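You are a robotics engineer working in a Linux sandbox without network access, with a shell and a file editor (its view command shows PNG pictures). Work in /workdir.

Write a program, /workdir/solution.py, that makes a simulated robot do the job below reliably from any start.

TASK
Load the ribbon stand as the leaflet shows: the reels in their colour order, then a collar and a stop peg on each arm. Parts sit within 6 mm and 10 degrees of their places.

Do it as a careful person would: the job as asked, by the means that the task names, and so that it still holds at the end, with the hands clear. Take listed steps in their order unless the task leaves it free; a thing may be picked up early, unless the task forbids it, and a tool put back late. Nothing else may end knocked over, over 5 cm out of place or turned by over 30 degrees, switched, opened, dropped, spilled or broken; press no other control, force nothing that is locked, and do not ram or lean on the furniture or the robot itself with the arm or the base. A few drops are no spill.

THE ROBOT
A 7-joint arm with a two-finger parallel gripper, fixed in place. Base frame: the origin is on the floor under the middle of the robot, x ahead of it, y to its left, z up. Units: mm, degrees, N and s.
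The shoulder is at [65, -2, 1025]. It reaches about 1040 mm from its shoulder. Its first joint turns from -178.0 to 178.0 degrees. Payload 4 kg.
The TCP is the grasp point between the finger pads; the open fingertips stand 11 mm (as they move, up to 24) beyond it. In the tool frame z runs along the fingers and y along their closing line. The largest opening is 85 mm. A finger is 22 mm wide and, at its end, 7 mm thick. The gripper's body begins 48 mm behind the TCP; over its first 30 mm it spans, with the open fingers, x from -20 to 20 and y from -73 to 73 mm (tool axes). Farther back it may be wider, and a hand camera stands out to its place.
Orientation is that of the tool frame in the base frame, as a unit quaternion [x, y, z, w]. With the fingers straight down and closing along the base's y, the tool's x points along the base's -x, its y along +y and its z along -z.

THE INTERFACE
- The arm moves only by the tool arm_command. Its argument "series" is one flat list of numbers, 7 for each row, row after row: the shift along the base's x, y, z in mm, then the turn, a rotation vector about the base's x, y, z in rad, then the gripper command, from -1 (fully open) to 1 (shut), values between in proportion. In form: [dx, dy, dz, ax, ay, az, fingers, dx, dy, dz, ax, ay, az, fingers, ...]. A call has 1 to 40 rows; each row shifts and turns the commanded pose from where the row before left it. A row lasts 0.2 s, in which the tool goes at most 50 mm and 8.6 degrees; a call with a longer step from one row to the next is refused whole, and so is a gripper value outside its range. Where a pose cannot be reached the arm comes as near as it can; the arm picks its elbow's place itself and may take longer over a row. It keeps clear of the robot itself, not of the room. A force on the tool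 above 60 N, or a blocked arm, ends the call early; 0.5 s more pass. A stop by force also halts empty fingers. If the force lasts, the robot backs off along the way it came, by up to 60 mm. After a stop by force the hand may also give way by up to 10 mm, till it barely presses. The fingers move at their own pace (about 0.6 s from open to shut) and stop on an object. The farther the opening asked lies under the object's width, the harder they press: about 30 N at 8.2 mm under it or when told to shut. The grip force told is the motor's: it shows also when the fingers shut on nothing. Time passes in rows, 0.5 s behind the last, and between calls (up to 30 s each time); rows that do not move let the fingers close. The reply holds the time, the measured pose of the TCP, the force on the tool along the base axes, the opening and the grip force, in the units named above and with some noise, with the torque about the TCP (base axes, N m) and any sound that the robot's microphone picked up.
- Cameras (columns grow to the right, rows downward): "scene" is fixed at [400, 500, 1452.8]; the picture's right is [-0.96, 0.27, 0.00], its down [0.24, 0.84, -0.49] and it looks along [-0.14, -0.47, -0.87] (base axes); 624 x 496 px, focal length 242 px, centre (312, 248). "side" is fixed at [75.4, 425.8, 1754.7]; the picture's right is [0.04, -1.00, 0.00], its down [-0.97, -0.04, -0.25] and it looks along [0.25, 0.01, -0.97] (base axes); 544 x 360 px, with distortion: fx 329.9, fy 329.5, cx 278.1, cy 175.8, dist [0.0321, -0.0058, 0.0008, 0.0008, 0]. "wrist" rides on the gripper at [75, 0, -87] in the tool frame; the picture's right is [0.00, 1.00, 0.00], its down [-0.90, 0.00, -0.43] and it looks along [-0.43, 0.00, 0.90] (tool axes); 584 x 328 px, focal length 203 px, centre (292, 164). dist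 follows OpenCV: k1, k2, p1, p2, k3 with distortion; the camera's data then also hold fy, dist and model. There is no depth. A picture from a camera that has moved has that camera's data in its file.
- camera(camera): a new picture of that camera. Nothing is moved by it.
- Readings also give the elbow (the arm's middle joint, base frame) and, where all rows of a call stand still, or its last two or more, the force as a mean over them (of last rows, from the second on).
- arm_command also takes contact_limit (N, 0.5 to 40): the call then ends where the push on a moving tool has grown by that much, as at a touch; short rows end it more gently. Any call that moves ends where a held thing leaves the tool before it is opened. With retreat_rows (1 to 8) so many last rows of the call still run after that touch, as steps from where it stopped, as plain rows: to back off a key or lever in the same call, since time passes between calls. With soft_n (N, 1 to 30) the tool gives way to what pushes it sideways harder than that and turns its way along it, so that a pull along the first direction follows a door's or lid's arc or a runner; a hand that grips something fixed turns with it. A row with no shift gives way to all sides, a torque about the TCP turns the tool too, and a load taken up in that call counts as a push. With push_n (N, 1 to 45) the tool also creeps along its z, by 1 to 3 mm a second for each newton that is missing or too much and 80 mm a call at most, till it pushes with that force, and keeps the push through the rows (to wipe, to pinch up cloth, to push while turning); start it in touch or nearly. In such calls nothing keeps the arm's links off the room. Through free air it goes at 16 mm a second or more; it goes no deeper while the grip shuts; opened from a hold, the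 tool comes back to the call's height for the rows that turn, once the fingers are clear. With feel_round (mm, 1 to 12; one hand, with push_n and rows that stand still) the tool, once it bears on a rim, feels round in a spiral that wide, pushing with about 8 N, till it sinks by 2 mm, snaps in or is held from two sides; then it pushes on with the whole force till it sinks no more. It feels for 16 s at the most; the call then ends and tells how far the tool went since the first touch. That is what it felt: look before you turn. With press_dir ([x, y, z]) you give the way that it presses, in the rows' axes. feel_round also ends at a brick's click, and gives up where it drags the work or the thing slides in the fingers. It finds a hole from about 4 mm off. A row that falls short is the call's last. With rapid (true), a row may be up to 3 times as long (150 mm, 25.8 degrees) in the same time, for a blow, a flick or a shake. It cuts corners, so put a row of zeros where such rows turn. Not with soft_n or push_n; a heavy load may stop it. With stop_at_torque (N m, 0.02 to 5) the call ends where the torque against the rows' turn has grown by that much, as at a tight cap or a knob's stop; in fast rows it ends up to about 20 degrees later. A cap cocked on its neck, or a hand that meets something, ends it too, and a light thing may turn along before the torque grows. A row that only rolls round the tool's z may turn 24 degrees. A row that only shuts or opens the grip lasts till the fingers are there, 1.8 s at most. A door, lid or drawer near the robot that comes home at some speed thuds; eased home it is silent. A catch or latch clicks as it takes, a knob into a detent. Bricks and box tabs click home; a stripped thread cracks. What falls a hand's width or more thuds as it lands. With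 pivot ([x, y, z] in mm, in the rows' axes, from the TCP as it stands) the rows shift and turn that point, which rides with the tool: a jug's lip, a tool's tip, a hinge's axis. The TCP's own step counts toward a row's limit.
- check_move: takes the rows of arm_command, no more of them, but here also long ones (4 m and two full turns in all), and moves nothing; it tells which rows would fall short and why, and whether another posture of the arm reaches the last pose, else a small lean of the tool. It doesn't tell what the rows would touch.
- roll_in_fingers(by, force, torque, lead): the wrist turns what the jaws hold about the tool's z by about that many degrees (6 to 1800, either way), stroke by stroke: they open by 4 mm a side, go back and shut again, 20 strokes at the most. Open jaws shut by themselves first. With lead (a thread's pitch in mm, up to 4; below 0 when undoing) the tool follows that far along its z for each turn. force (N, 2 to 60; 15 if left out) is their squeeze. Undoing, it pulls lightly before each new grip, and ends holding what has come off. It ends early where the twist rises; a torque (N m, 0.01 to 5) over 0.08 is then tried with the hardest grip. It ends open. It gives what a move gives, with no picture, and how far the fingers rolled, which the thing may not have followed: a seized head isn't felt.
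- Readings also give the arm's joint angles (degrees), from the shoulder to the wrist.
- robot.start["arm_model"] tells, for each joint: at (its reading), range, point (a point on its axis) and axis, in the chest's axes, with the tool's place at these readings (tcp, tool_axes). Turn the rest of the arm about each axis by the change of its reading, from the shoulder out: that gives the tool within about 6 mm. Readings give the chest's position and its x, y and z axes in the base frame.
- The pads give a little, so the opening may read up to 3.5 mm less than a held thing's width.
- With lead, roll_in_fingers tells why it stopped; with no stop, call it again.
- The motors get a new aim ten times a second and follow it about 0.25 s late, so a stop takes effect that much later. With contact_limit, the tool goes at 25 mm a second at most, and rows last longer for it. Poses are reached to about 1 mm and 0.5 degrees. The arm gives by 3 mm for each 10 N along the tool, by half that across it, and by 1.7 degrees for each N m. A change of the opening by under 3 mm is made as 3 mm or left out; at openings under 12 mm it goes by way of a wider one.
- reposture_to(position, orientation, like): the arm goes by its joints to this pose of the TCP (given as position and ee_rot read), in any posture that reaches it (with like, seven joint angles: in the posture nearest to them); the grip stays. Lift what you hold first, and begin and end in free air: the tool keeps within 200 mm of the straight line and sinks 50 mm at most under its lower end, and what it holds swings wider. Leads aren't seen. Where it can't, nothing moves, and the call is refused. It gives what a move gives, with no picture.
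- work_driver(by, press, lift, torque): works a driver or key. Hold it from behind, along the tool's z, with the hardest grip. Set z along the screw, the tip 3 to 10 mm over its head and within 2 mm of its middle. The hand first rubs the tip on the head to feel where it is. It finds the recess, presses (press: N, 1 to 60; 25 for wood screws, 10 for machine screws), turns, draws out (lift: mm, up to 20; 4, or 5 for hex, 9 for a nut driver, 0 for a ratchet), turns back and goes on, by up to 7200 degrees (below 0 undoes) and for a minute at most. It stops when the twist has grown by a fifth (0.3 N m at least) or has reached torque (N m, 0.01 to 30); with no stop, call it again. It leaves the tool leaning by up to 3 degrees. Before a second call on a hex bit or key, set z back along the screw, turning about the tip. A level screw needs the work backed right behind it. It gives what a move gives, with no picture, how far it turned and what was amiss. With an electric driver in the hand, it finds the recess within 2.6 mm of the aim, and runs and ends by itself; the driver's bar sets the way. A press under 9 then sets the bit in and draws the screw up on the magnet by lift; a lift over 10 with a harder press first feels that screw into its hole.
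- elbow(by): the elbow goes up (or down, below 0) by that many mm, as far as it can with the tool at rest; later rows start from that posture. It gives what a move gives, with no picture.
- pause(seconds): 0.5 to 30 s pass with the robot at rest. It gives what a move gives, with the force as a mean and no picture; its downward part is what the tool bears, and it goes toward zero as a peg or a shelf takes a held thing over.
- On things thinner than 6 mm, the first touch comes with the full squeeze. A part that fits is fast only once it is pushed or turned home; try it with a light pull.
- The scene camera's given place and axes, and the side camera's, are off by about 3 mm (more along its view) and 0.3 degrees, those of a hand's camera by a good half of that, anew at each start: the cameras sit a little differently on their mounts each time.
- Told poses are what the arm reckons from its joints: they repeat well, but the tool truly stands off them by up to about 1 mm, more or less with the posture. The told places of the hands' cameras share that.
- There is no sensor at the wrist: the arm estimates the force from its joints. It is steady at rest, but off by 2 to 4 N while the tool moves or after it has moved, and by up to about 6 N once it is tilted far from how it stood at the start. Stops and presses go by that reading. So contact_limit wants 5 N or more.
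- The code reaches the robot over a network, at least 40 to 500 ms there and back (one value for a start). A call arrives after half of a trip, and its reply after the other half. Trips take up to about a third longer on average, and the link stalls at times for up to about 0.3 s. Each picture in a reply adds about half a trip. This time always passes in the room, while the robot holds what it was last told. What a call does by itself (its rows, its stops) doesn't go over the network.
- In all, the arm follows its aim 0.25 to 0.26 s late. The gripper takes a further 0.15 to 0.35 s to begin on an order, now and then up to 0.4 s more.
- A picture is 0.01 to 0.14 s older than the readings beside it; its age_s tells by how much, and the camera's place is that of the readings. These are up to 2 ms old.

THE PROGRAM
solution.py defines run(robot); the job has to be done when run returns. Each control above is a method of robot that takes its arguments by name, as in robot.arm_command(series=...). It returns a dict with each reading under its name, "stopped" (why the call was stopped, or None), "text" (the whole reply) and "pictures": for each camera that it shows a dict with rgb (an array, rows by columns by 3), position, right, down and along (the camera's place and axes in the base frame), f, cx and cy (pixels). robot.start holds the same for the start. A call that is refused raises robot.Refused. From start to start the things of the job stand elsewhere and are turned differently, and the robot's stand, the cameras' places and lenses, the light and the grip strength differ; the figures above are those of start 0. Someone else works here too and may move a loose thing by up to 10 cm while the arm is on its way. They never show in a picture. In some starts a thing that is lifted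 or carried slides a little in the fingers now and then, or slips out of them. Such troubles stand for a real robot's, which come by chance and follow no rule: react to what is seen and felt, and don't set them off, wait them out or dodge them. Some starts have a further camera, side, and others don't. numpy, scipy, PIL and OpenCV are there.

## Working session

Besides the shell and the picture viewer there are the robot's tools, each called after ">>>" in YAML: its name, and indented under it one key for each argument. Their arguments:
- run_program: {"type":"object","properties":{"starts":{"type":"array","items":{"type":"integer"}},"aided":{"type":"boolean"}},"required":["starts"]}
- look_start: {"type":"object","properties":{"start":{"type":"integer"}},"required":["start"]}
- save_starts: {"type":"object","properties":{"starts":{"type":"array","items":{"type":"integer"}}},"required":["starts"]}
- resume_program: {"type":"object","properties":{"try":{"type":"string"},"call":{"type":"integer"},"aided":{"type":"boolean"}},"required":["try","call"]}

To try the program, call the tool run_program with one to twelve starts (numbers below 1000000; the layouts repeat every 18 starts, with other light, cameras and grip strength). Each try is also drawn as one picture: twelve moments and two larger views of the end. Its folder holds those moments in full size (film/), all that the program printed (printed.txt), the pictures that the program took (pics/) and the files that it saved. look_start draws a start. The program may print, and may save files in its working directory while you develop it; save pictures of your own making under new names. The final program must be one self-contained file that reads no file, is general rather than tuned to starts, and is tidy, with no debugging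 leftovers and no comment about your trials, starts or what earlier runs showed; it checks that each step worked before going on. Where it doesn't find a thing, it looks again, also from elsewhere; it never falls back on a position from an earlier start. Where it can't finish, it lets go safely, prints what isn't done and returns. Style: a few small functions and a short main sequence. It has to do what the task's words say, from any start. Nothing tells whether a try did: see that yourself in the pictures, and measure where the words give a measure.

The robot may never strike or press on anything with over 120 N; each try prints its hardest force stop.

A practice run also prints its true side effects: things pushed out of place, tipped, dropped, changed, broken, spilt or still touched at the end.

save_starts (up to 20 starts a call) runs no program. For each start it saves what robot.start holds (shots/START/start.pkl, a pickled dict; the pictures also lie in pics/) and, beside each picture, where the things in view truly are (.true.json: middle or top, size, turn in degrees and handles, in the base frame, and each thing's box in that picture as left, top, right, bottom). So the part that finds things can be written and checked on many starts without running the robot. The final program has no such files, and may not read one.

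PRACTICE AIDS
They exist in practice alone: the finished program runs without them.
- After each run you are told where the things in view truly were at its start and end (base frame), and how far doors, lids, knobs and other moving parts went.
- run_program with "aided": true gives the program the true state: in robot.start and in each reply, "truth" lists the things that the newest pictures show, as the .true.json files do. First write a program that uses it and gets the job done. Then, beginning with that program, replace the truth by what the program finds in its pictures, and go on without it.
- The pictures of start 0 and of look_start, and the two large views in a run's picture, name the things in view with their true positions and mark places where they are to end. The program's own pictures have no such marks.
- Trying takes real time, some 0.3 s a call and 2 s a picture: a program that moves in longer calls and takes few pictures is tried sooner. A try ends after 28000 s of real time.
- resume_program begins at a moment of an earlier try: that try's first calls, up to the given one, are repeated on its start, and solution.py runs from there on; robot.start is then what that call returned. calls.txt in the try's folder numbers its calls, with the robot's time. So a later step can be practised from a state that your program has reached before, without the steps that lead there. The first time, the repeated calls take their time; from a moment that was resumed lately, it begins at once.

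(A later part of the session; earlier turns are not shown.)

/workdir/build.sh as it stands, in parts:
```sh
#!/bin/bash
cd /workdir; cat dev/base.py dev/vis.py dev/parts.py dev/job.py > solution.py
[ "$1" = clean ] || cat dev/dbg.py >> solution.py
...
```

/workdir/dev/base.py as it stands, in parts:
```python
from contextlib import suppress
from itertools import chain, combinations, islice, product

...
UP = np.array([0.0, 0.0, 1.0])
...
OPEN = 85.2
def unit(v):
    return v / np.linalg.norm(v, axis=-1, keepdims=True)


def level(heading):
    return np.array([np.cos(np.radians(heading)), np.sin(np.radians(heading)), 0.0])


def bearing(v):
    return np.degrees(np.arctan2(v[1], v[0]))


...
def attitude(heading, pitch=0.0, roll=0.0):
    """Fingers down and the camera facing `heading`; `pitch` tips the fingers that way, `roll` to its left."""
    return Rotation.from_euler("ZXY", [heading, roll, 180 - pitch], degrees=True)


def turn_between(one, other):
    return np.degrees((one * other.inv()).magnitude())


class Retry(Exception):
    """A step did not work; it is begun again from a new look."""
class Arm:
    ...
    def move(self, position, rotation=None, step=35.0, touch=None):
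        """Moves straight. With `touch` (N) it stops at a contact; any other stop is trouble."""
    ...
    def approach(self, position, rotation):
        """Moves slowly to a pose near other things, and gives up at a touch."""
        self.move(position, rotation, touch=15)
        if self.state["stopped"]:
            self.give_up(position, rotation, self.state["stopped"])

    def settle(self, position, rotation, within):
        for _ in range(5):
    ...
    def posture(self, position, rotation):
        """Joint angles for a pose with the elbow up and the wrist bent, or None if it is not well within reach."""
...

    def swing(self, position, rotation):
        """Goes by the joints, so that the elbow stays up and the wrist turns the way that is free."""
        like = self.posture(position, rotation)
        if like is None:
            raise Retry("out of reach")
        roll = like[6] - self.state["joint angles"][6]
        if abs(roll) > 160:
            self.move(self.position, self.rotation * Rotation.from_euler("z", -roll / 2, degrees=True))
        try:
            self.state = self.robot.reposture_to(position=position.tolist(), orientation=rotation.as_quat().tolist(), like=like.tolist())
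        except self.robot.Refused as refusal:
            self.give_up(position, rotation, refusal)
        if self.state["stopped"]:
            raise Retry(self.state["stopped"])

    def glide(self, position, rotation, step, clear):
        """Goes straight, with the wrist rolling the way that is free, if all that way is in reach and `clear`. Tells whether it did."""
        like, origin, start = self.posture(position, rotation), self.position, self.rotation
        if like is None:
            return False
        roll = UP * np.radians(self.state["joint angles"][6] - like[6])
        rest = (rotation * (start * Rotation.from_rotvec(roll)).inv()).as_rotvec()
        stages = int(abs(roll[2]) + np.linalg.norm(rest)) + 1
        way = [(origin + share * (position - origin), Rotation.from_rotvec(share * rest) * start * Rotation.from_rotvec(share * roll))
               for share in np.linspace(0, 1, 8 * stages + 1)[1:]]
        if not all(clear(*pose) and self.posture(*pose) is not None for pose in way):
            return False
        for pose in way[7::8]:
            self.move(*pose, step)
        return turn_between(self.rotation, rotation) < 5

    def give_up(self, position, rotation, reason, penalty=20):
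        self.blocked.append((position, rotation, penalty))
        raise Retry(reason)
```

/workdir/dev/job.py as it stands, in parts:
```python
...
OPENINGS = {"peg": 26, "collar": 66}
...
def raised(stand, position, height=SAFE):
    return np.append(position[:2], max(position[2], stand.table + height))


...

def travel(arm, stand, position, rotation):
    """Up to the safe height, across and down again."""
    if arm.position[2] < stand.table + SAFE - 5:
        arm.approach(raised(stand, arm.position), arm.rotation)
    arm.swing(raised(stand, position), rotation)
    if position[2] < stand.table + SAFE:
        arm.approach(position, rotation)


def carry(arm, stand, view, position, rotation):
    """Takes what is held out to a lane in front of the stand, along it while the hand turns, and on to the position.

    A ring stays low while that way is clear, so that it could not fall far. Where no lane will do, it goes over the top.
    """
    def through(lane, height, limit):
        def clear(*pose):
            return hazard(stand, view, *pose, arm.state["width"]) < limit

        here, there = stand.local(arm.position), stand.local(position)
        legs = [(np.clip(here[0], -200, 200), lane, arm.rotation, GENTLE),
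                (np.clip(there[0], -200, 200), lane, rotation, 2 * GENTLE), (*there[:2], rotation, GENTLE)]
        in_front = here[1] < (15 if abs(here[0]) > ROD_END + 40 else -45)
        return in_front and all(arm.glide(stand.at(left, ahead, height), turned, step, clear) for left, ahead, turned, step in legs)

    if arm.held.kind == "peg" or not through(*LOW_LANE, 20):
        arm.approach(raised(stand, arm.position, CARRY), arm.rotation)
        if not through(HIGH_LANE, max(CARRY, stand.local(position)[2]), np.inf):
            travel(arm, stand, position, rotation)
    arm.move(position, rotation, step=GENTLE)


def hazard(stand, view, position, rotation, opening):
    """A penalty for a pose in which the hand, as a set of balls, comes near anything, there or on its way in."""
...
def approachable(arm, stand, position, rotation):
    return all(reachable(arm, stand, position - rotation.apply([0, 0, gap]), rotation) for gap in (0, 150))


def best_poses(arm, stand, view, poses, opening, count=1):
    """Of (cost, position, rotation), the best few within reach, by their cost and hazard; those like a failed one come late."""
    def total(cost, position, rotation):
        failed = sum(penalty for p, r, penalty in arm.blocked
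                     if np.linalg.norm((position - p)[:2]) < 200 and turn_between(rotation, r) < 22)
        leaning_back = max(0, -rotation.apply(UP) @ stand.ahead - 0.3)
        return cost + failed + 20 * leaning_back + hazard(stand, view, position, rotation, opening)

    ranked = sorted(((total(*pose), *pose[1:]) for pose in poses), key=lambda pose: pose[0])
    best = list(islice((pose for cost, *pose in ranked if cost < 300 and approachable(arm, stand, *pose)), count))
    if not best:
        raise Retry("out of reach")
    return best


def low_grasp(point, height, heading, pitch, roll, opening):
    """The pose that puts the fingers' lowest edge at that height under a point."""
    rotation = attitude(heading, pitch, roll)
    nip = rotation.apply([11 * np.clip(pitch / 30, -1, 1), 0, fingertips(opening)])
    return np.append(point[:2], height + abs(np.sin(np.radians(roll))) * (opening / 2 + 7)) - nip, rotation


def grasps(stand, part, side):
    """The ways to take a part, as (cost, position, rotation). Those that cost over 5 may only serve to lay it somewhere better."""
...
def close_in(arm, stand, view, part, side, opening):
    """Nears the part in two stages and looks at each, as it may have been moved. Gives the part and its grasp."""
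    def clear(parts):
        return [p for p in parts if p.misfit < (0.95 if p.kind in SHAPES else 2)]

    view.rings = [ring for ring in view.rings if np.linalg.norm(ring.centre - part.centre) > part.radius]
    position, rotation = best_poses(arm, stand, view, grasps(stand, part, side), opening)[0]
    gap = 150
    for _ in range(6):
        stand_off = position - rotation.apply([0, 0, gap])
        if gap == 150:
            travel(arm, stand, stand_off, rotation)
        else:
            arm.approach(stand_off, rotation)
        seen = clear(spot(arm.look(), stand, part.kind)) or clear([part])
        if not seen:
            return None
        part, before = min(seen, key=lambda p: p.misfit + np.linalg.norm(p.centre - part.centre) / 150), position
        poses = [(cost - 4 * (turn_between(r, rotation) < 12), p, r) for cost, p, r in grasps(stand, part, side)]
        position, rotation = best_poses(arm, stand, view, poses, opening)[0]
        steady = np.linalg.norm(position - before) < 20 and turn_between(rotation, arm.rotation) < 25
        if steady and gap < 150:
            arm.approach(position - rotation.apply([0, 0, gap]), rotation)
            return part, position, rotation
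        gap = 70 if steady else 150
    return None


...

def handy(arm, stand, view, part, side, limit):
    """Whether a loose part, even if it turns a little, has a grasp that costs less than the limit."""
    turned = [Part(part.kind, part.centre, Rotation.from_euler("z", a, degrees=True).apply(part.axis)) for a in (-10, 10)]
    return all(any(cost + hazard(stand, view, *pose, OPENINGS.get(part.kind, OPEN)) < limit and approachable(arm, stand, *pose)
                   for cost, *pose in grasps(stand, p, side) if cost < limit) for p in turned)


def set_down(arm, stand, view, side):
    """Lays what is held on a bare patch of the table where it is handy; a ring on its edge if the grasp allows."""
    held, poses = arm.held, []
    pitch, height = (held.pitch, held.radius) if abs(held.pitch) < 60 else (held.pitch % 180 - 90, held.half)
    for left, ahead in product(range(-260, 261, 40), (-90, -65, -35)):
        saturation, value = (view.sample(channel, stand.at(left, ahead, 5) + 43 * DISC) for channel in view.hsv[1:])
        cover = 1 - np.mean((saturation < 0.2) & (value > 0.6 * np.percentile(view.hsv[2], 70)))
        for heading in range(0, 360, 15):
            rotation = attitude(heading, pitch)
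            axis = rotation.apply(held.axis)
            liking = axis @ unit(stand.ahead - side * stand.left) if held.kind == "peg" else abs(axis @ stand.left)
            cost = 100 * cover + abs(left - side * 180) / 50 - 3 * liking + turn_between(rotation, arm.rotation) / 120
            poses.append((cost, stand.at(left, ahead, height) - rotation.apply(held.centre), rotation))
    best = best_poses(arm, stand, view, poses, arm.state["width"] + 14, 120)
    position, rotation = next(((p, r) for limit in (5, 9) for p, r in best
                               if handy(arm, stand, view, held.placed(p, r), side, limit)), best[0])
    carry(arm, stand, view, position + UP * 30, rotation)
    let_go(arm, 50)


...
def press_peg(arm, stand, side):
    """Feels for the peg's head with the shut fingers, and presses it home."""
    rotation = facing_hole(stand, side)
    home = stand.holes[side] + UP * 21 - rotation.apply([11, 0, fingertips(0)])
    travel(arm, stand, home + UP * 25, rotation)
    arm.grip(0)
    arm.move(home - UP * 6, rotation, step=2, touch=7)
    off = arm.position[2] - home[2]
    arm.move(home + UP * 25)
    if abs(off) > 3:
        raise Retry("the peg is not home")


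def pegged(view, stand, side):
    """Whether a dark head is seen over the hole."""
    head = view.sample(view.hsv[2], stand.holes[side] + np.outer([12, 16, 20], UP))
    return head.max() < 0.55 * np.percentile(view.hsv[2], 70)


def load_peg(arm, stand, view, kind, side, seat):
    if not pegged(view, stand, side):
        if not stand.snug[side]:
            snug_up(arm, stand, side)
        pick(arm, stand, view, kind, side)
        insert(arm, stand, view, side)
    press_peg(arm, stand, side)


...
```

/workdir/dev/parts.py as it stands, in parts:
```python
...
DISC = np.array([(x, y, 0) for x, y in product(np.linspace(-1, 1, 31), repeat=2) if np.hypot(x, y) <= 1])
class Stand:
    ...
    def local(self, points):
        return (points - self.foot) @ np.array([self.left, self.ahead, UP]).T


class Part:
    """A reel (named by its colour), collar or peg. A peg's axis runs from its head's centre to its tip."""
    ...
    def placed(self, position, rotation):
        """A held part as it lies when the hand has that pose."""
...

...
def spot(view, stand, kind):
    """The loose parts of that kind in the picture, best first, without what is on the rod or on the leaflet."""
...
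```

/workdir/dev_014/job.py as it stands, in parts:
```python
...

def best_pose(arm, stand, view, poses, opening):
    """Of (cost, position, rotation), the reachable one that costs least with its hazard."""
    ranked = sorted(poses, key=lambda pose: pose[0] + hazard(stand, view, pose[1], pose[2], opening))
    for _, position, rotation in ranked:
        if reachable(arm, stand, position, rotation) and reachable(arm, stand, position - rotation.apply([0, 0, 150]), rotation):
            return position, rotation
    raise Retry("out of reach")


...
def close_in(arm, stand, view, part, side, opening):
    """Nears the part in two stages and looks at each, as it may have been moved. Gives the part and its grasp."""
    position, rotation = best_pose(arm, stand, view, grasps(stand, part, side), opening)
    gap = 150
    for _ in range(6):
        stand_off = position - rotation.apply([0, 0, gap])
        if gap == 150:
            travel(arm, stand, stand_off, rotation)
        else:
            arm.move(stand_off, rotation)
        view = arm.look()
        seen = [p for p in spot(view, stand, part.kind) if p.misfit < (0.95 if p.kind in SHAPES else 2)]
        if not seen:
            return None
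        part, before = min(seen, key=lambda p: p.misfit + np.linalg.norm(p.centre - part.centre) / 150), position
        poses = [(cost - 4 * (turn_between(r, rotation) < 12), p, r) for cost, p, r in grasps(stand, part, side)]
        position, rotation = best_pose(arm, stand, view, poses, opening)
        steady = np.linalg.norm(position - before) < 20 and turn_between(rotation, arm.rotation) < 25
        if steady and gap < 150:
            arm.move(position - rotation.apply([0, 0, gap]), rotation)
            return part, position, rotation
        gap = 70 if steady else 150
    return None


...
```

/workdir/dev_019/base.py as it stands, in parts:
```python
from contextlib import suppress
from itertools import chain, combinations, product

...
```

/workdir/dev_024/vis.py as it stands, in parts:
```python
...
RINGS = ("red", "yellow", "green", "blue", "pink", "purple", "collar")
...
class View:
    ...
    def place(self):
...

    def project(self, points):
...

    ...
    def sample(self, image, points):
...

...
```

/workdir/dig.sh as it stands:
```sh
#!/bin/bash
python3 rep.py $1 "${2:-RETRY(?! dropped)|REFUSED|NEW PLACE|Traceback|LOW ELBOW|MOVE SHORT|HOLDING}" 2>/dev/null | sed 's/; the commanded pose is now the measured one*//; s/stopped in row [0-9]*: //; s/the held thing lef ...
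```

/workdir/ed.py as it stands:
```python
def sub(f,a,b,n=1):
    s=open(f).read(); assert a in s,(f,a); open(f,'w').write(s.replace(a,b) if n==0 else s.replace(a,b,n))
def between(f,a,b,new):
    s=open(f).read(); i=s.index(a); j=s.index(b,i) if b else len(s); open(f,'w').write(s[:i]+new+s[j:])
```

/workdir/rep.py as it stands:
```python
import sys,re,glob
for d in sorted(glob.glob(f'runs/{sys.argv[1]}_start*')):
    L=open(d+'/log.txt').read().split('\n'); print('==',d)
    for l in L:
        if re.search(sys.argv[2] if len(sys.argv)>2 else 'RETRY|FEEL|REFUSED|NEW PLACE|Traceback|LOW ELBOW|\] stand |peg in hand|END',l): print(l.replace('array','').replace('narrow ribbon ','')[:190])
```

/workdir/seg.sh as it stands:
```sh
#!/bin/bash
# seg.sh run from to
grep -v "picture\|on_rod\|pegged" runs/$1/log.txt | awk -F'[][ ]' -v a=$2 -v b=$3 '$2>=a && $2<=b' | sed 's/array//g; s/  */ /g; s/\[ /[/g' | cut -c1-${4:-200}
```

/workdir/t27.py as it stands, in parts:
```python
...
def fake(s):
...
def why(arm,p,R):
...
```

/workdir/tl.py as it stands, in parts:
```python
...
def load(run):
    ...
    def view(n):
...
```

```bash
cd /workdir && ./dig.sh 026 'RETRY(?! dropped)|REFUSED|Traceback|LOW ELBOW|MOVE SHORT|NEW PLACE' 105 | awk '/^==/{p=($2 ~ /76|77|80|81/); n=0} p && (!/no collar in sight/ || c++<1) && n++<48' | sed 's/RETRY the peg needs another grasp/REGRASP/; s/NEW PLACE stop peg/   ->/'
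```

```text
== runs/026_start76
[166 312s] RETRY-DROP purple [-183.4 -10.1 118.7] 36.70302199897576
[177 330s] NEW PLACE reel [-249.4 21.3 12.2] 156.0 180
[183 345s] NEW PLACE reel [-301. 46. 12.2] 154.0 180
[195 379s] RETRY the purple needs another grasp at [-291.4 34.9 30.9] w 58.1
[199 392s] REFUSED reposture_to it found no way there; nothing moved
[202 398s] REFUSED reposture_to it found no way there; nothing moved
[205 404s] REFUSED reposture_to it found no way there; nothing moved
[215 431s] NEW PLACE reel [-296. 41.1 12.2] 154.0 180
[226 456s] RETRY the purple needs another grasp at [-294.7 28.6 31.2] w 58.1
[241 502s] NEW PLACE reel [181.3 -64.1 28.2] -120.0 90
[269 578s] MOVE SHORT [-6.7 10.4 -2.6] [46.7, 59.3, 39.2, 56.0, -41.4, 65.2, -56.1]
[316 670s] RETRY-DROP collar [-184.4 -9.4 117.8] 47.30488796975344
[327 690s] NEW PLACE wooden collar [2245.2 350.5 -710.8] 124.0 90
[360 765s] RETRY no collar in sight at [-0.9 -250.8 359.9] w 66.4
[443 930s] RETRY the fingers missed the collar at [426.1 81.9 25.6] w 0.0
== runs/026_start77
[111 198s] RETRY-DROP pink [-172. -9.8 118.7] 67.51698619019484
[122 218s] NEW PLACE reel [-225.1 21.2 12.1] 118.0 180
[133 240s] RETRY the pink needs another grasp at [-228.8 10.6 29.8] w 58.9
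[152 284s] NEW PLACE reel [-219.4 -65. 28.1] 15.0 90
[335 630s] REGRASP at [-342.1 -23.5 32.3] w 13.9
[350 670s]    -> [-208.1 -62.2 6.1] 30.0 90
[363 697s] REGRASP at [-221.4 -64.9 31.3] w 13.6
[378 731s]    -> [-247.7 -28.3 6.1] 15.0 90
[396 775s] REGRASP at [-259.8 -35.1 31. ] w 13.6
[411 813s]    -> [-210.2 -54.4 6.1] 0.0 90
[432 858s] RETRY-DROP peg [-131.6 -10.2 180.6]
[442 874s]    -> [-139.5 31.9 6.1] -18.0 90
[455 907s] REGRASP at [-190.5 -79.9 130.2] w 5.9
[460 919s] REFUSED reposture_to it found no way there; nothing moved
[475 954s]    -> [-230.7 -43.8 6.1] 15.0 90
[488 976s] REGRASP at [-219.3 -36.3 30.3] w 13.6
[505 1015s]    -> [-250.5 -77.8 6.1] 165.0 90
[526 1058s] RETRY-DROP peg [-130.3 -102.6 178.9]
[536 1072s]    -> [-125.3 -94. 6.1] 12.0 90
[595 1190s] REGRASP at [141.1 -244.6 30.3] w 13.9
[610 1228s]    -> [216.9 -76.8 6.1] -75.0 90
[613 1234s] REFUSED reposture_to it found no way there; nothing moved
[613 1234s] RETRY it found no way there; nothing moved at [-170.2 -231.7 359.7] w 50.5
[633 1268s] REGRASP at [224. -87.8 30.4] w 13.6
[648 1305s]    -> [248.7 -25.1 6.1] -90.0 90
[661 1330s] REGRASP at [259.4 -35.2 30.8] w 13.6
[676 1365s]    -> [169.5 -54.9 6.1] -90.0 90
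[689 1394s] REGRASP at [181.4 -64.2 171.4] w 13.6
[704 1430s]    -> [249.4 -79.6 6.1] -90.0 90
[717 1457s] REGRASP at [260.4 -88.8 33.1] w 13.6
[745 1522s] REGRASP at [180.7 -64.9 171.8] w 13.6
[760 1556s]    -> [250.1 -53.4 6.1] -90.0 90
[773 1582s] REGRASP at [260.2 -64. 31.7] w 13.6
[801 1649s] REGRASP at [180.2 -64.7 172. ] w 13.6
[816 1681s]    -> [209.1 -25.2 6.1] -90.0 90
[829 1704s] REGRASP at [219.7 -35.5 31.2] w 13.6
[857 1776s] REGRASP at [180.5 -64. 172. ] w 13.6
[885 1834s] REGRASP at [219.8 -34.8 31.4] w 13.6
[913 1898s] REGRASP at [181.5 -64.3 171.9] w 13.6
[941 1961s] REGRASP at [259.6 -65.2 31.5] w 13.6
[969 2027s] REGRASP at [181.4 -62.5 171.7] w 13.9
[997 2089s] REGRASP at [259.8 -62.7 31.9] w 13.6
[1025 2156s] REGRASP at [181.3 -63.9 172.2] w 13.6
[1053 2211s] REGRASP at [220.1 -32.8 32. ] w 13.6
[1081 2281s] REGRASP at [180.9 -63.4 171.7] w 13.6
[1109 2340s] REGRASP at [221. -34. 31.4] w 13.6
== runs/026_start80
[118 208s] RETRY the pink has slipped at [-194.5 -1.3 115. ] w 51.5
[128 230s] NEW PLACE reel [-200.3 6.4 27.6] 46.0 90
[128 230s]    -> [7.1 -145.3 5.6] 76.0 90
[143 262s] RETRY the pink has slipped at [-194. -2. 116.8] w 49.6
[153 280s] NEW PLACE reel [-179.8 0. 27.6] 47.0 90
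[196 364s] RETRY-DROP yellow [162.4 -9.5 118.4] 30.859425420678864
[207 380s] NEW PLACE reel [220.4 6.3 11.6] -30.0 0
[219 407s] RETRY the yellow needs another grasp at [232.4 2.5 30.9] w 57.7
[236 446s] NEW PLACE reel [258.7 -64.3 27.6] 141.0 90
[305 569s] RETRY SLIP at [95. -94.9 107. ] w 42.0
[313 581s] NEW PLACE reel [152. -102. 11.6] -26.0 0
[324 604s] RETRY the green needs another grasp at [151.7 -102.8 31. ] w 58.8
[346 653s] RETRY the green needs another grasp at [152. -102.5 31.2] w 58.5
[361 685s] NEW PLACE reel [219.1 -63. 11.6] -10.0 0
[372 712s] RETRY the green needs another grasp at [233.4 -62.5 30.9] w 58.8
[392 756s] NEW PLACE reel [-179. -65.7 27.6] 30.0 90
[543 1052s] REGRASP at [-1.1 -135.2 34.2] w 13.7
[562 1092s]    -> [172.4 -78.6 5.6] -75.0 90
[575 1114s] REGRASP at [180.9 -91.6 30.9] w 13.7
[590 1152s]    -> [208.4 -24.1 5.6] -90.0 90
[603 1177s] REGRASP at [219.7 -35.6 31.4] w 13.7
[618 1212s]    -> [168.1 -53.2 5.6] -90.0 90
[631 1242s] REGRASP at [179. -64. 171.4] w 13.7
[659 1295s] REGRASP at [219.1 -35.1 30.8] w 13.7
[675 1332s]    -> [168.9 -79.3 5.6] -90.0 90
[689 1358s] REGRASP at [179.9 -90.4 31.1] w 13.7
[704 1390s]    -> [208.5 -53.8 5.6] -90.0 90
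[717 1415s] REGRASP at [218.6 -64.2 31.1] w 13.7
[745 1477s] REGRASP at [179.4 -89.6 32.8] w 13.7
[773 1534s] REGRASP at [221.1 -35.6 32.3] w 13.7
[801 1588s] REGRASP at [179.3 -88.6 31.7] w 13.7
[829 1651s] REGRASP at [219.4 -36.1 30.7] w 13.7
[857 1708s] REGRASP at [179.9 -89.6 31.2] w 13.7
[885 1762s] REGRASP at [218.6 -65.9 31.3] w 13.7
[901 1800s]    -> [129.3 -79.4 5.6] -90.0 90
[915 1825s] REGRASP at [139.8 -89.6 31.2] w 13.7
[943 1888s] REGRASP at [179.8 -64.9 171.9] w 13.7
[958 1923s]    -> [250.2 -53. 5.6] -90.0 90
[971 1948s] REGRASP at [259.8 -63.8 31.1] w 14.0
[986 1983s]    -> [174.5 -49.6 5.6] -90.0 90
[999 2012s] REGRASP at [185.4 -60.1 171.1] w 13.7
[1027 2064s] REGRASP at [141.1 -89.1 31.2] w 13.7
[1042 2100s]    -> [210.6 -78.6 5.6] -90.0 90
[1055 2126s] REGRASP at [221.4 -88.3 31.2] w 13.7
[1083 2184s] REGRASP at [138.9 -92.6 32.2] w 13.7
== runs/026_start81
[89 151s] RETRY-DROP red [172.3 -10.1 118.6] 63.91622696209289
[100 167s] NEW PLACE reel [172.3 20.2 27.7] 49.0 90
[199 376s] MOVE SHORT [4.6 1.9 15.9] [29.1, 56.2, -1.4, 62.9, -3.9, 45.6, -72.8]
[200 377s] RETRY SLIP at [-193.5 -4.9 87.3] w 0.3
[208 393s] NEW PLACE reel [-188.4 13.6 27.7] -135.0 90
[286 550s] RETRY the collar needs another grasp at [-192.7 -0.3 114.5] w 39.3
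[301 584s] NEW PLACE wooden collar [-178.6 -64.2 18.7] -60.0 90
[374 746s] REGRASP at [156.8 -85.2 144.8] w 13.5
[390 780s]    -> [-248.6 -81.8 5.7] 15.0 90
[411 825s] RETRY-DROP peg [-131.8 -40.7 181.7]
[421 841s]    -> [-119.8 -26.8 22.7] 165.0 0
[478 947s] REGRASP at [229.7 -240.1 31.7] w 13.5
[493 984s]    -> [208.2 -56.9 5.7] -105.0 90
[511 1030s] REGRASP at [220.7 -63.9 30.8] w 13.5
[528 1076s]    -> [-272.6 -81.7 5.7] -105.0 90
[549 1119s] RETRY-DROP peg [131.4 -29.6 180.9]
[559 1133s]    -> [117.8 -15.8 22.7] 81.0 0
[563 1146s] RETRY out of reach at [90.2 -96.1 151.2] w 50.2
[571 1160s] RETRY out of reach at [-279.9 -131.2 359.4] w 50.2
[578 1171s] RETRY out of reach at [279.7 -131. 359.6] w 50.2
[585 1183s] RETRY out of reach at [-200. -10.8 359.3] w 50.2
[592 1194s] RETRY out of reach at [200.2 -11.2 359.3] w 50.2
[615 1238s] RETRY-DROP peg [126.8 -6.8 187.3]
[636 1275s] RETRY the fingers missed the peg at [212.3 62.9 48.6] w 0.0
[645 1297s] RETRY out of reach at [169.9 -230.9 359.6] w 50.2
[662 1326s] RETRY the fingers missed the peg at [163.1 38.8 49.4] w 0.0
[678 1367s] RETRY out of reach at [-127.9 -99.4 132.9] w 50.2
[686 1381s] RETRY out of reach at [280.3 -131. 359.8] w 50.2
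[693 1393s] RETRY out of reach at [-199.9 -10.5 359.7] w 50.2
[700 1404s] RETRY out of reach at [200.2 -10.4 359.5] w 50.2
[715 1433s] RETRY the fingers met something at [171.3 61.6 60.6] w 26.1
[723 1450s] RETRY no peg in sight at [-169.9 -230.7 359.3] w 50.5
[730 1461s] RETRY out of reach at [170.4 -231.1 359.8] w 50.5
[747 1491s] RETRY the fingers missed the peg at [165.8 41.2 49.5] w 0.0
```

View /workdir/runs/026_start81/film.png

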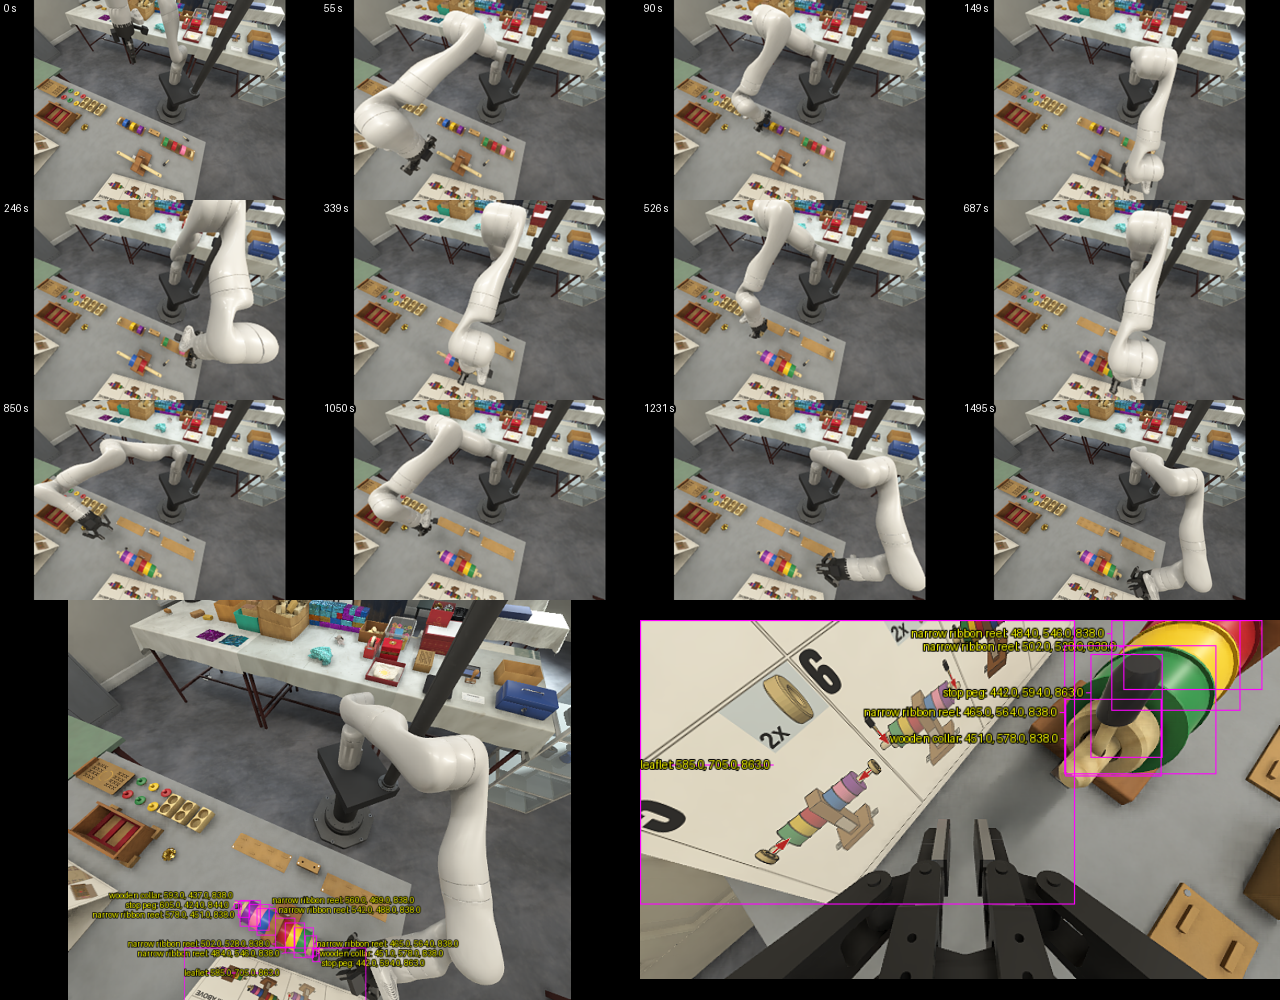

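```bash
cd /workdir && ./seg.sh 026_start80 520 606 190 | grep -v "rings\|OVERLOOK\|release\|guarded\|STOP stopped in row [0-9]*: touch"; cat > t44.py <<'E'
from t27 import *
run=sys.argv[1]; st,N,view=load(run); arm=fake(int(run.split('t')[-1])); side=int(sys.argv[2])
for n in map(int,sys.argv[3:]):
    n=min(N,key=lambda m:abs(m-n)); v=view(n); v.rings=[]
    p=min(spot(v,st,'peg'),key=lambda p:p.misfit); print(n,st.local(p.centre),bearing(p.axis))
    G=list(grasps(st,p,side)); c,P,R=G[0]
    print(' direct hazard',hazard(st,v,P,R,26),'lean',20*max(0,-R.apply(UP)@st.ahead-0.3),[why(arm,q,R) for g in (0,150) for q in (P-R.apply([0,0,g]),raised(st,P-R.apply([0,0,g])))], handy(arm,st,v,p,side,5),handy(arm,st,v,p,side,9))
E
python3 t44.py 026_start80 1 562 590 618 675
```

```text
[530 1026s] spot peg eye 469 [-4.9 -140.6 7. ] ax 161/0 m0.44 err [-0.8 -2. 1.4] | [30.5 8.3 7. ] ax 100/0 m1.99 err [34.6 146.9 1.4]
[534 1038s] spot peg eye 261 [-4.4 -138.9 7. ] ax 170/0 m0.30 err [-0.3 -0.3 1.4] | [-15. -12.7 7. ] ax 160/0 m2.16 err [-10.9 126. 1.4]
[536 1043s] spot peg eye 182 [-4.2 -140.2 7. ] ax 164/0 m0.33 err [-0.1 -1.5 1.4] | [3.6 -175. 7. ] ax -100/0 m2.73 err [7.7 -36.3 1.4]
[537 1044s] close_in (([-2.3, -136.6, 28.2]), ([163.7, 10. , 180. ]))
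[541 1050s] before shutting (([-12.6, 0.2, 19.7]), 90)
[543 1052s] picked peg [-0.2 0. 20. ] [-1. 0. 0.] w 13.7
[543 1052s] insert
[543 1052s] RETRY the peg needs another grasp at [-1.1 -135.2 34.2] w 13.7
[544 1053s] SET DOWN
[544 1053s] carry to [180.1 -90.2 57. ] z [-0.1 0.1 -100. ] x [50.1 -86.5 -0.2]
[562 1092s] NEW PLACE stop peg [172.4 -78.6 5.6] -75.0 90
[563 1094s] spot peg eye 470 [177.3 -92.6 7. ] ax 20/0 m0.34 err [-1.7 -2.8 1.4] | [-258.3 149.8 7. ] ax -151/0 m1.62 err [-146.9 138. -105.6] | [-253.3 123.9 7. ] ax 43/0 m2.02 err [-141.8 
[566 1101s] spot peg eye 262 [179.9 -91.5 7. ] ax 12/0 m0.30 err [1. -1.7 1.4]
[568 1105s] spot peg eye 181 [179.8 -91.3 7. ] ax 13/0 m0.31 err [0.9 -1.4 1.4]
[569 1106s] close_in (([179.8, -91.3, 25. ]), ([12.6, 0. , 180. ]))
[573 1112s] before shutting (([-15. , -0.5, 16.7]), 90)
[575 1114s] picked peg [-0.6 -0. 17. ] [-1. 0. 0.] w 13.7
[575 1114s] insert
[575 1114s] RETRY the peg needs another grasp at [180.9 -91.6 30.9] w 13.7
[576 1116s] SET DOWN
[576 1116s] carry to [220.4 -35.4 54. ] z [-0.2 0.2 -100. ] x [70.8 -70.6 -0.2]
[590 1152s] NEW PLACE stop peg [208.4 -24.1 5.6] -90.0 90
[591 1154s] spot peg eye 470 [218. -35.4 7. ] ax 0/0 m0.31 err [0.4 -2.1 1.4] | [41.3 -189. 7. ] ax -30/0 m1.30 err [-176.4 -155.7 1.4] | [40.1 6.3 7. ] ax 10/0 m1.80 err [-177.5 39.6 1.4]
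[594 1164s] spot peg eye 262 [218.9 -35.5 7. ] ax 0/0 m0.29 err [1.3 -2.2 1.4] | [27.8 -175.7 7. ] ax -84/0 m2.18 err [-189.8 -142.4 1.4]
[596 1168s] spot peg eye 181 [219.1 -34.7 7. ] ax 0/0 m0.27 err [1.5 -1.4 1.4] | [12.1 -174.6 7. ] ax -100/0 m2.35 err [123.5 -186.4 -105.6]
[597 1169s] close_in (([219.1, -34.7, 25. ]), ([-0., 0., 180.]))
[601 1175s] before shutting (([-15.4, -0.5, 16.5]), 90)
[603 1177s] picked peg [0.4 0. 17.1] [-1. 0. 0.] w 13.7
[603 1177s] insert
[603 1177s] RETRY the peg needs another grasp at [219.7 -35.6 31.4] w 13.7
[604 1178s] SET DOWN
[604 1178s] carry to [179.8 -64.8 54.1] z [0. 0. -100.] x [70.8 -70.6 0. ]
562 [177.26 -92.63   7.  ] 20.13068586127741
 direct hazard 2.0311683302801393 lean 0 ['316/86:X', '343/86:[86, 42, -129]', '292/106:X', '319/106:X'] False True
590 [218.02 -35.44   7.  ] 0.0
 direct hazard 0.0 lean 0 ['463/88:[88, 48, -150]', '481/88:[88, 60, -122]', '472/101:X', '489/101:X'] False True
618 [177.74 -65.24   7.  ] 2.3549977462728897
 direct hazard 0.17426800758364394 lean 0 ['404/86:[86, 45, -162]', '425/86:[86, 55, -126]', '409/101:X', '428/101:X'] False True
675 [178.74 -89.57   7.  ] 0.0
 direct hazard 1.8258015405001387 lean 0 ['397/89:[89, 46, -164]', '418/89:[89, 57, -128]', '410/104:X', '429/104:X'] False True
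```

```bash
cd /workdir && cat > e4.py <<'E'
from ed import *
J='dev/job.py'; B='dev/base.py'; P='dev/parts.py'
between(B,'    def swing(','    def glide(','''    def swing(self, position, rotation, detour=True):
        """Goes by the joints, so that the elbow stays up and the wrist turns the way that is free."""
        like = self.posture(position, rotation)
        if like is None:
            self.give_up(position, rotation, "out of reach")
        roll = like[6] - self.state["joint angles"][6]
        if abs(roll) > 160:
            self.move(self.position, self.rotation * Rotation.from_euler("z", -roll / 2, degrees=True))
        try:
            self.state = self.robot.reposture_to(position=position.tolist(), orientation=rotation.as_quat().tolist(), like=like.tolist())
        except self.robot.Refused as refusal:
            if not detour:
                self.give_up(position, rotation, refusal)
            azimuth = bearing((self.position + position) / 2 - self.shoulder)
            upright = attitude(azimuth + 180 + (like[6] + self.state["joint angles"][6]) / 2)
            self.swing(self.shoulder + 450 * level(azimuth), upright, False)
            self.swing(position, rotation, False)
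        if self.state["stopped"]:
            raise Retry(self.state["stopped"])

''')
sub(B,'''        """Moves slowly to a pose near other things, and gives up at a touch."""
        self.move(position, rotation, touch=15)
        if self.state["stopped"]:
            self.give_up(position, rotation, self.state["stopped"])
''','''        """Moves slowly to a pose near other things, and gives up at a touch."""
        if np.linalg.norm(position - self.position) > 3 or turn_between(rotation, self.rotation) > 1:
            self.move(position, rotation, touch=15)
            if self.state["stopped"]:
                self.give_up(position, rotation, self.state["stopped"])
''')
between(J,'def travel(','def carry(','''def travel(arm, stand, position, rotation):
    """Slowly up and away from the leaflet, quickly across, and slowly in again."""
    def passage(point):
        over = raised(stand, point)
        return [point, over, over - stand.ahead * max(0, stand.local(point)[1] - 20)]

    for point in passage(arm.position)[1:]:
        arm.approach(point, arm.rotation)
    arm.swing(passage(position)[2], rotation)
    for point in passage(position)[1::-1]:
        arm.approach(point, rotation)


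''')
between(J,'def best_poses(','def low_grasp(','''def usable(arm, stand, view, poses, opening, limit):
    """Of (cost, position, rotation), the poses within reach that stay under the limit with all penalties, best first."""
    def total(cost, position, rotation):
        failed = sum(penalty for p, r, penalty in arm.blocked
                     if np.linalg.norm((position - p)[:2]) < 200 and turn_between(rotation, r) < 22)
        leaning_back = max(0, -rotation.apply(UP) @ stand.ahead - 0.3)
        return cost + failed + 20 * leaning_back + hazard(stand, view, position, rotation, opening)

    ranked = sorted(((total(*pose), *pose[1:]) for pose in poses), key=lambda pose: pose[0])
    return (pose for cost, *pose in ranked if cost < limit and approachable(arm, stand, *pose))


def best_pose(arm, stand, view, poses, opening):
    for pose in usable(arm, stand, view, poses, opening, 300):
        return pose
    raise Retry("out of reach")


''')
sub(J,"best_poses(arm, stand, view, grasps(stand, part, side), opening)[0]","best_pose(arm, stand, view, grasps(stand, part, side), opening)")
sub(J,"best_poses(arm, stand, view, poses, opening)[0]","best_pose(arm, stand, view, poses, opening)")
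between(J,'def handy(','def set_down(','''def handy(arm, stand, view, part, side):
    """Whether a loose part, even if it turns a little, has a grasp from which it can go straight to its place."""
    turned = [Part(part.kind, part.centre, Rotation.from_euler("z", a, degrees=True).apply(part.axis)) for a in (-10, 10)]
    direct = ([grasp for grasp in grasps(stand, p, side) if grasp[0] < 5] for p in turned)
    return all(any(usable(arm, stand, view, poses, OPENINGS.get(part.kind, OPEN), 6)) for poses in direct)


''')
between(J,'    best = best_poses(','    carry(arm, stand, view, position + UP * 30','''    opening = arm.state["width"] + 14
    good = (pose for pose in usable(arm, stand, view, poses, opening, 30) if handy(arm, stand, view, held.placed(*pose), side))
    position, rotation = next(good, None) or best_pose(arm, stand, view, poses, opening)
''')
sub(B,"from itertools import chain, combinations, islice, product","from itertools import chain, combinations, product")
E
python3 e4.py && ./build.sh fault && cat > t45.py <<'E'
from t27 import *
import time
# set-down choices for every layout, both sides, with a loaded-stand picture of that layout
runs={int(r.split('t')[-1])%18:r[5:] for r in sorted(glob.glob('runs/02[234]_start*')) if r[5:] not in ('024_start70','022_start56','022_start57')}
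class Done(Exception): pass
def carry(arm,st,v,p,r): raise Done(p-UP*30,r)
for s,run in sorted(runs.items()):
    st,N,view=load(run); v=view(N[-1]); v.rings=[]; out=[]
    for name,held,w in (('peg',Part('peg',np.array([0,0,17.]),np.array([-1.,0,0])),14),('peg+',Part('peg',np.array([0,0,17.]),np.array([1.,0,0])),14),('p45',Part('peg',np.array([-9,0,34.]),unit(np.array([1.,0,-1]))),6),('flat',Part('blue',np.array([-4,0,11.]),unit(np.array([1.,0,-1]))),58),('face',Part('blue',np.array([0,0,10.]),np.array([0,1.,0])),26)):
        for side in (1,-1):
            arm=fake(s); arm.held=held; arm.state=dict(arm.state,width=w); t=time.time()
            try: set_down(arm,st,v,side)
            except Done as d:
                p=held.placed(*d.args); ok=handy(arm,st,v,p,side)
                out.append(f'{name}{"LR"[side<0]}:'+('ok' if ok else 'BAD')+(f'({time.time()-t:.0f}s)' if time.time()-t>4 else ''))
            except Retry as e: out.append(f'{name}{side}:{e}')
    print(s,run,' '.join(out),flush=True)
E
python3 t45.py
```

```text
Traceback (most recent call last):
  File "/workdir/t45.py", line 12, in <module>
    try: set_down(arm,st,v,side)
         ~~~~~~~~^^^^^^^^^^^^^^^
  File "<string>", line 225, in set_down
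  File "<string>", line 62, in carry
  File "<string>", line 58, in through
  File "<string>", line 58, in <genexpr>
  File "<string>", line 160, in glide
  File "<string>", line 68, in move
AttributeError: 'Fake' object has no attribute 'arm_command'
```

```bash
cd /workdir && sed -i 's/^for s,run in sorted/import t27; t27.carry=carry\nfor s,run in sorted/' t45.py && python3 t45.py
```

```text
0 022_start54 pegL:ok(5s) pegR:ok peg+L:ok(7s) peg+R:ok p45L:ok p45R:ok flatL:ok flatR:ok faceL:ok faceR:ok
1 022_start55 pegL:ok pegR:ok(5s) peg+L:ok peg+R:ok(4s) p45L:ok p45R:ok flatL:ok flatR:ok faceL:ok faceR:ok
2 023_start56 pegL:ok pegR:ok peg+L:ok peg+R:ok p45L:ok p45R:ok flatL:ok flatR:ok faceL:ok faceR:ok
3 023_start57 pegL:ok pegR:ok peg+L:ok peg+R:ok p45L:ok p45R:ok flatL:ok flatR:ok faceL:ok faceR:ok
4 022_start58 pegL:ok pegR:ok peg+L:ok peg+R:ok p45L:ok p45R:ok flatL:ok flatR:ok faceL:ok faceR:ok
5 023_start59 pegL:ok pegR:ok peg+L:ok peg+R:ok p45L:ok p45R:ok flatL:ok flatR:ok faceL:ok faceR:ok
6 024_start60 pegL:ok pegR:ok peg+L:ok peg+R:ok p45L:ok p45R:ok flatL:ok flatR:ok faceL:ok faceR:ok
7 024_start61 pegL:ok pegR:ok peg+L:ok peg+R:ok p45L:ok p45R:ok flatL:ok flatR:ok faceL:ok faceR:ok
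8 024_start62 pegL:ok pegR:ok peg+L:ok peg+R:ok p45L:ok p45R:ok flatL:ok flatR:ok faceL:ok faceR:ok
9 024_start63 pegL:ok pegR:ok peg+L:ok peg+R:ok p45L:ok p45R:ok flatL:ok flatR:ok faceL:ok faceR:ok
10 024_start64 pegL:ok pegR:ok peg+L:ok peg+R:ok p45L:ok p45R:ok flatL:ok flatR:ok faceL:ok faceR:ok
11 024_start65 pegL:ok pegR:ok peg+L:ok peg+R:ok p45L:ok p45R:ok flatL:ok flatR:ok faceL:ok faceR:ok
12 024_start66 pegL:ok pegR:ok peg+L:ok peg+R:ok p45L:ok p45R:ok flatL:ok flatR:ok faceL:ok faceR:ok
13 024_start67 pegL:ok pegR:ok peg+L:ok peg+R:ok p45L:ok p45R:ok flatL:ok flatR:ok faceL:ok faceR:ok
14 024_start68 pegL:ok pegR:ok peg+L:ok peg+R:ok p45L:ok p45R:ok flatL:ok flatR:ok faceL:ok faceR:ok
15 024_start69 pegL:ok pegR:ok peg+L:ok peg+R:ok p45L:ok p45R:ok flatL:ok flatR:ok faceL:ok faceR:ok
16 023_start52 pegL:ok pegR:ok peg+L:ok peg+R:ok p45L:ok p45R:ok flatL:ok flatR:ok faceL:ok faceR:ok
17 024_start71 pegL:ok pegR:ok peg+L:ok peg+R:ok p45L:ok p45R:ok flatL:ok flatR:ok faceL:ok faceR:ok
```

```bash
cd /workdir && cat > t46.py <<'E'
from tl import *
res={'home':[], 'none':[], 'half':[]}
for run in [r[5:] for r in sorted(glob.glob('runs/02[46]_start*'))]:
    st,N,view=load(run); L={l[0]:l for l in pickle.load(open(f'runs/{run}/looks.pkl','rb'))}; k=0
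    for n in N:
        T=L[n][4] or []
        if abs(st.local(L[n][1])[2]-360)>5 or sum(abs(t['centre'][2]-838)<3 for t in T)<8: continue
        k+=1
        if k>14 and '81' not in run: break
        v=view(n); lim=0.55*np.percentile(v.hsv[2],70)
        for side in (1,-1):
            z=[t['centre'][2] for t in T if 'peg' in t['name'] and np.linalg.norm((t['centre']-st.holes[side])[:2])<15 and t['centre'][2]>800]
            kind='none' if not z else 'home' if z[0]<847 else 'half'
            old=v.sample(v.hsv[2], st.holes[side]+np.outer([12,16,20],UP)).max()/lim
            cols=st.holes[side]+8*DISC[::7]
            pts=cols[:,None]+np.outer([31,35,39],UP)
            val=np.maximum(v.sample(v.hsv[2],pts)/lim, v.sample(v.hsv[1],pts)/0.3)
            res[kind].append((round(float(old),2),round(float((val.max(1)<1).mean()),2),run[-2:],n,side))
for k,r in res.items():
    a=np.array([x[:2] for x in r]); print(k,len(r),'old',np.percentile(a[:,0],[0,5,50,95,100]),'new',np.percentile(a[:,1],[0,5,50,95,100]))
print(res['half']); print(sorted(res['none'],key=lambda x:-x[1])[:8])
E
python3 t46.py
```

```text
home 105 old [0.65 0.68 0.81 0.97 1.34] new [0.   0.   0.   0.06 0.41]
none 230 old [1.5  1.66 1.89 2.64 2.79] new [0. 0. 0. 0. 0.]
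half 11 old [1.28 1.5  1.97 2.12 2.14] new [0.16 0.2  0.44 0.57 0.58]
[(2.11, 0.44, '81', 625, 1), (2.0, 0.58, '81', 644, 1), (1.92, 0.52, '81', 651, 1), (1.72, 0.25, '81', 670, 1), (1.83, 0.33, '81', 685, 1), (2.14, 0.23, '81', 692, 1), (1.28, 0.16, '81', 699, 1), (2.11, 0.54, '81', 706, 1), (1.97, 0.44, '81', 722, 1), (2.04, 0.56, '81', 729, 1), (1.89, 0.51, '81', 736, 1)]
[(1.84, 0.0, '60', 255, 1), (1.88, 0.0, '60', 255, -1), (1.84, 0.0, '60', 265, 1), (1.89, 0.0, '60', 265, -1), (1.83, 0.0, '60', 275, 1), (1.89, 0.0, '60', 275, -1), (1.75, 0.0, '60', 302, 1), (1.87, 0.0, '60', 302, -1)]
```

```bash
cd /workdir && cat > e5.py <<'E'
from ed import *
J='dev/job.py'
between(J,'def pegged(','def load_peg(','''def pegged(view, stand, side):
    """Whether a dark grey head is seen over the hole, home or standing proud."""
    heads = stand.holes[side] + 8 * DISC[::7, None] + np.outer([16, 35], UP)
    saturation, value = (np.max([view.sample(channel, heads + rise * UP) for rise in (-4, 0, 4)], 0) for channel in view.hsv[1:])
    return np.mean((saturation < 0.3) & (value < 0.55 * np.percentile(view.hsv[2], 70)), 0).max() > 0.1


''')
sub(J,"home + UP * 25","home + UP * 35",0)
E
python3 e5.py; python3 - <<'E'
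import re
s=open('/workdir/t46.py').read()
a=s.index("            cols="); b=s.index("            res[kind]")
s=s[:a]+'''            heads = st.holes[side] + 8 * DISC[::7, None] + np.outer([16, 35], UP)
            S, V = (np.max([v.sample(c, heads + rise * UP) for rise in (-4, 0, 4)], 0) for c in v.hsv[1:])
            new=np.mean((S<0.3)&(V<lim),0).max()
'''+s[b:].replace("(val.max(1)<1).mean()","new").replace("print(res['half']); ","print(sorted(res['home'],key=lambda x:x[1])[:8]); ")
open('/workdir/t46.py','w').write(s)
E
python3 t46.py
```

```text
home 105 old [0.65 0.68 0.81 0.97 1.34] new [0.13 0.28 0.41 0.61 0.71]
none 230 old [1.5  1.66 1.89 2.64 2.79] new [0. 0. 0. 0. 0.]
half 11 old [1.28 1.5  1.97 2.12 2.14] new [0.23 0.24 0.44 0.57 0.58]
[(1.34, 0.13, '81', 699, -1), (1.34, 0.16, '81', 591, -1), (0.95, 0.27, '77', 648, -1), (0.97, 0.27, '81', 736, -1), (0.91, 0.28, '64', 431, -1), (0.88, 0.28, '83', 561, -1), (1.0, 0.29, '64', 451, -1), (0.93, 0.29, '81', 577, -1)]
[(1.84, 0.0, '60', 255, 1), (1.88, 0.0, '60', 255, -1), (1.84, 0.0, '60', 265, 1), (1.89, 0.0, '60', 265, -1), (1.83, 0.0, '60', 275, 1), (1.89, 0.0, '60', 275, -1), (1.75, 0.0, '60', 302, 1), (1.87, 0.0, '60', 302, -1)]
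```

```bash
cd /workdir && sed -i 's/70)), 0).max() > 0.1$/70)), 0).max() > 0.08/' dev/job.py && cat > t47.py <<'E'
from tl import *
from multiprocessing import Pool
def work(run):
    st,N,view=load(run); L={l[0]:l for l in pickle.load(open(f'runs/{run}/looks.pkl','rb'))}; seen={}; out=[]
    for n in N:
        loc=st.local(L[n][1])
        if abs(loc[2]-360)>5: continue
        key=tuple((loc[:2]/30).round())
        seen[key]=seen.get(key,0)+1
        if seen[key]>2: continue
        v=view(n); T=L[n][4] or []
        for k in RINGS:
            for p in spot(v,st,k):
                ts=[t for t in T if ('collar' if k=='collar' else 'reel') in t['name'] and np.linalg.norm(t['centre']-p.centre)<30]
                l=st.local(p.centre)
                if not ts and p.misfit<(1.1 if k=='collar' else 2): out.append(f'{run[-2:]}:{n} FALSE {k} {l[:2].round()} {"flat" if p.axis[2]>.5 else ""} m{p.misfit:.2f}')
                if ts and l[1]>-120 and k=='collar': out.append(f'{run[-2:]}:{n} true {k} {l[:2].round()} m{p.misfit:.2f}')
    return out
for o in Pool(2).map(work,[r[5:] for r in sorted(glob.glob('runs/02[56]_start*'))]): print('\n'.join(o))
E
time python3 t47.py | grep . | head -70
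```

```text
70:45 FALSE collar [  75. -157.]  m0.55
70:99 FALSE collar [ 101. -188.]  m0.65
70:237 FALSE collar [173.  34.]  m0.76
70:285 FALSE collar [242. -71.]  m0.88
70:443 FALSE collar [362. 188.] flat m0.56
72:258 true collar [-153.   12.] m0.42
75:45 FALSE collar [  98. -187.]  m0.66
78:230 FALSE collar [356. 120.]  m0.82
82:361 FALSE collar [ 296. -165.] flat m1.04
74:185 FALSE collar [  93. -192.]  m0.75
77:152 FALSE collar [  94. -188.]  m0.69
77:378 FALSE collar [423. 121.]  m0.97
77:475 FALSE collar [408. 196.]  m1.00
79:45 FALSE collar [ 100. -188.]  m0.64
79:113 FALSE collar [-165. -174.]  m1.07
79:428 FALSE collar [73. 18.] flat m0.71
79:538 FALSE collar [384. 142.]  m1.00
80:153 FALSE collar [360. 115.]  m0.72
80:236 FALSE collar [  95. -186.]  m0.54
80:392 FALSE collar [ 294. -167.] flat m0.92
83:132 FALSE collar [  96. -189.]  m0.82
83:212 FALSE collar [  98. -190.]  m0.60
84:70 FALSE collar [  99. -185.]  m0.60
real	2m7.816s
user	4m4.619s
sys	0m0.358s
```

```bash
cd /workdir && cat > t48.py <<'E'
from tl import *
ims=[]
for run,n in (('026_start80',153),('025_start70',443),('025_start78',230),('026_start79',428)):
    st,N,view=load(run); v=view(n); im=np.ascontiguousarray(v.picture['rgb'][...,::-1]).copy()
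    for p in spot(v,st,'collar'):
        cv2.circle(im,tuple(int(x) for x in v.project(p.centre)),14,(0,0,255),1)
    ims.append(im)
cv2.imwrite('v/a.png',np.vstack([np.hstack(ims[:2]),np.hstack(ims[2:])]))
E
python3 t48.py
```

```text
(no output)
```

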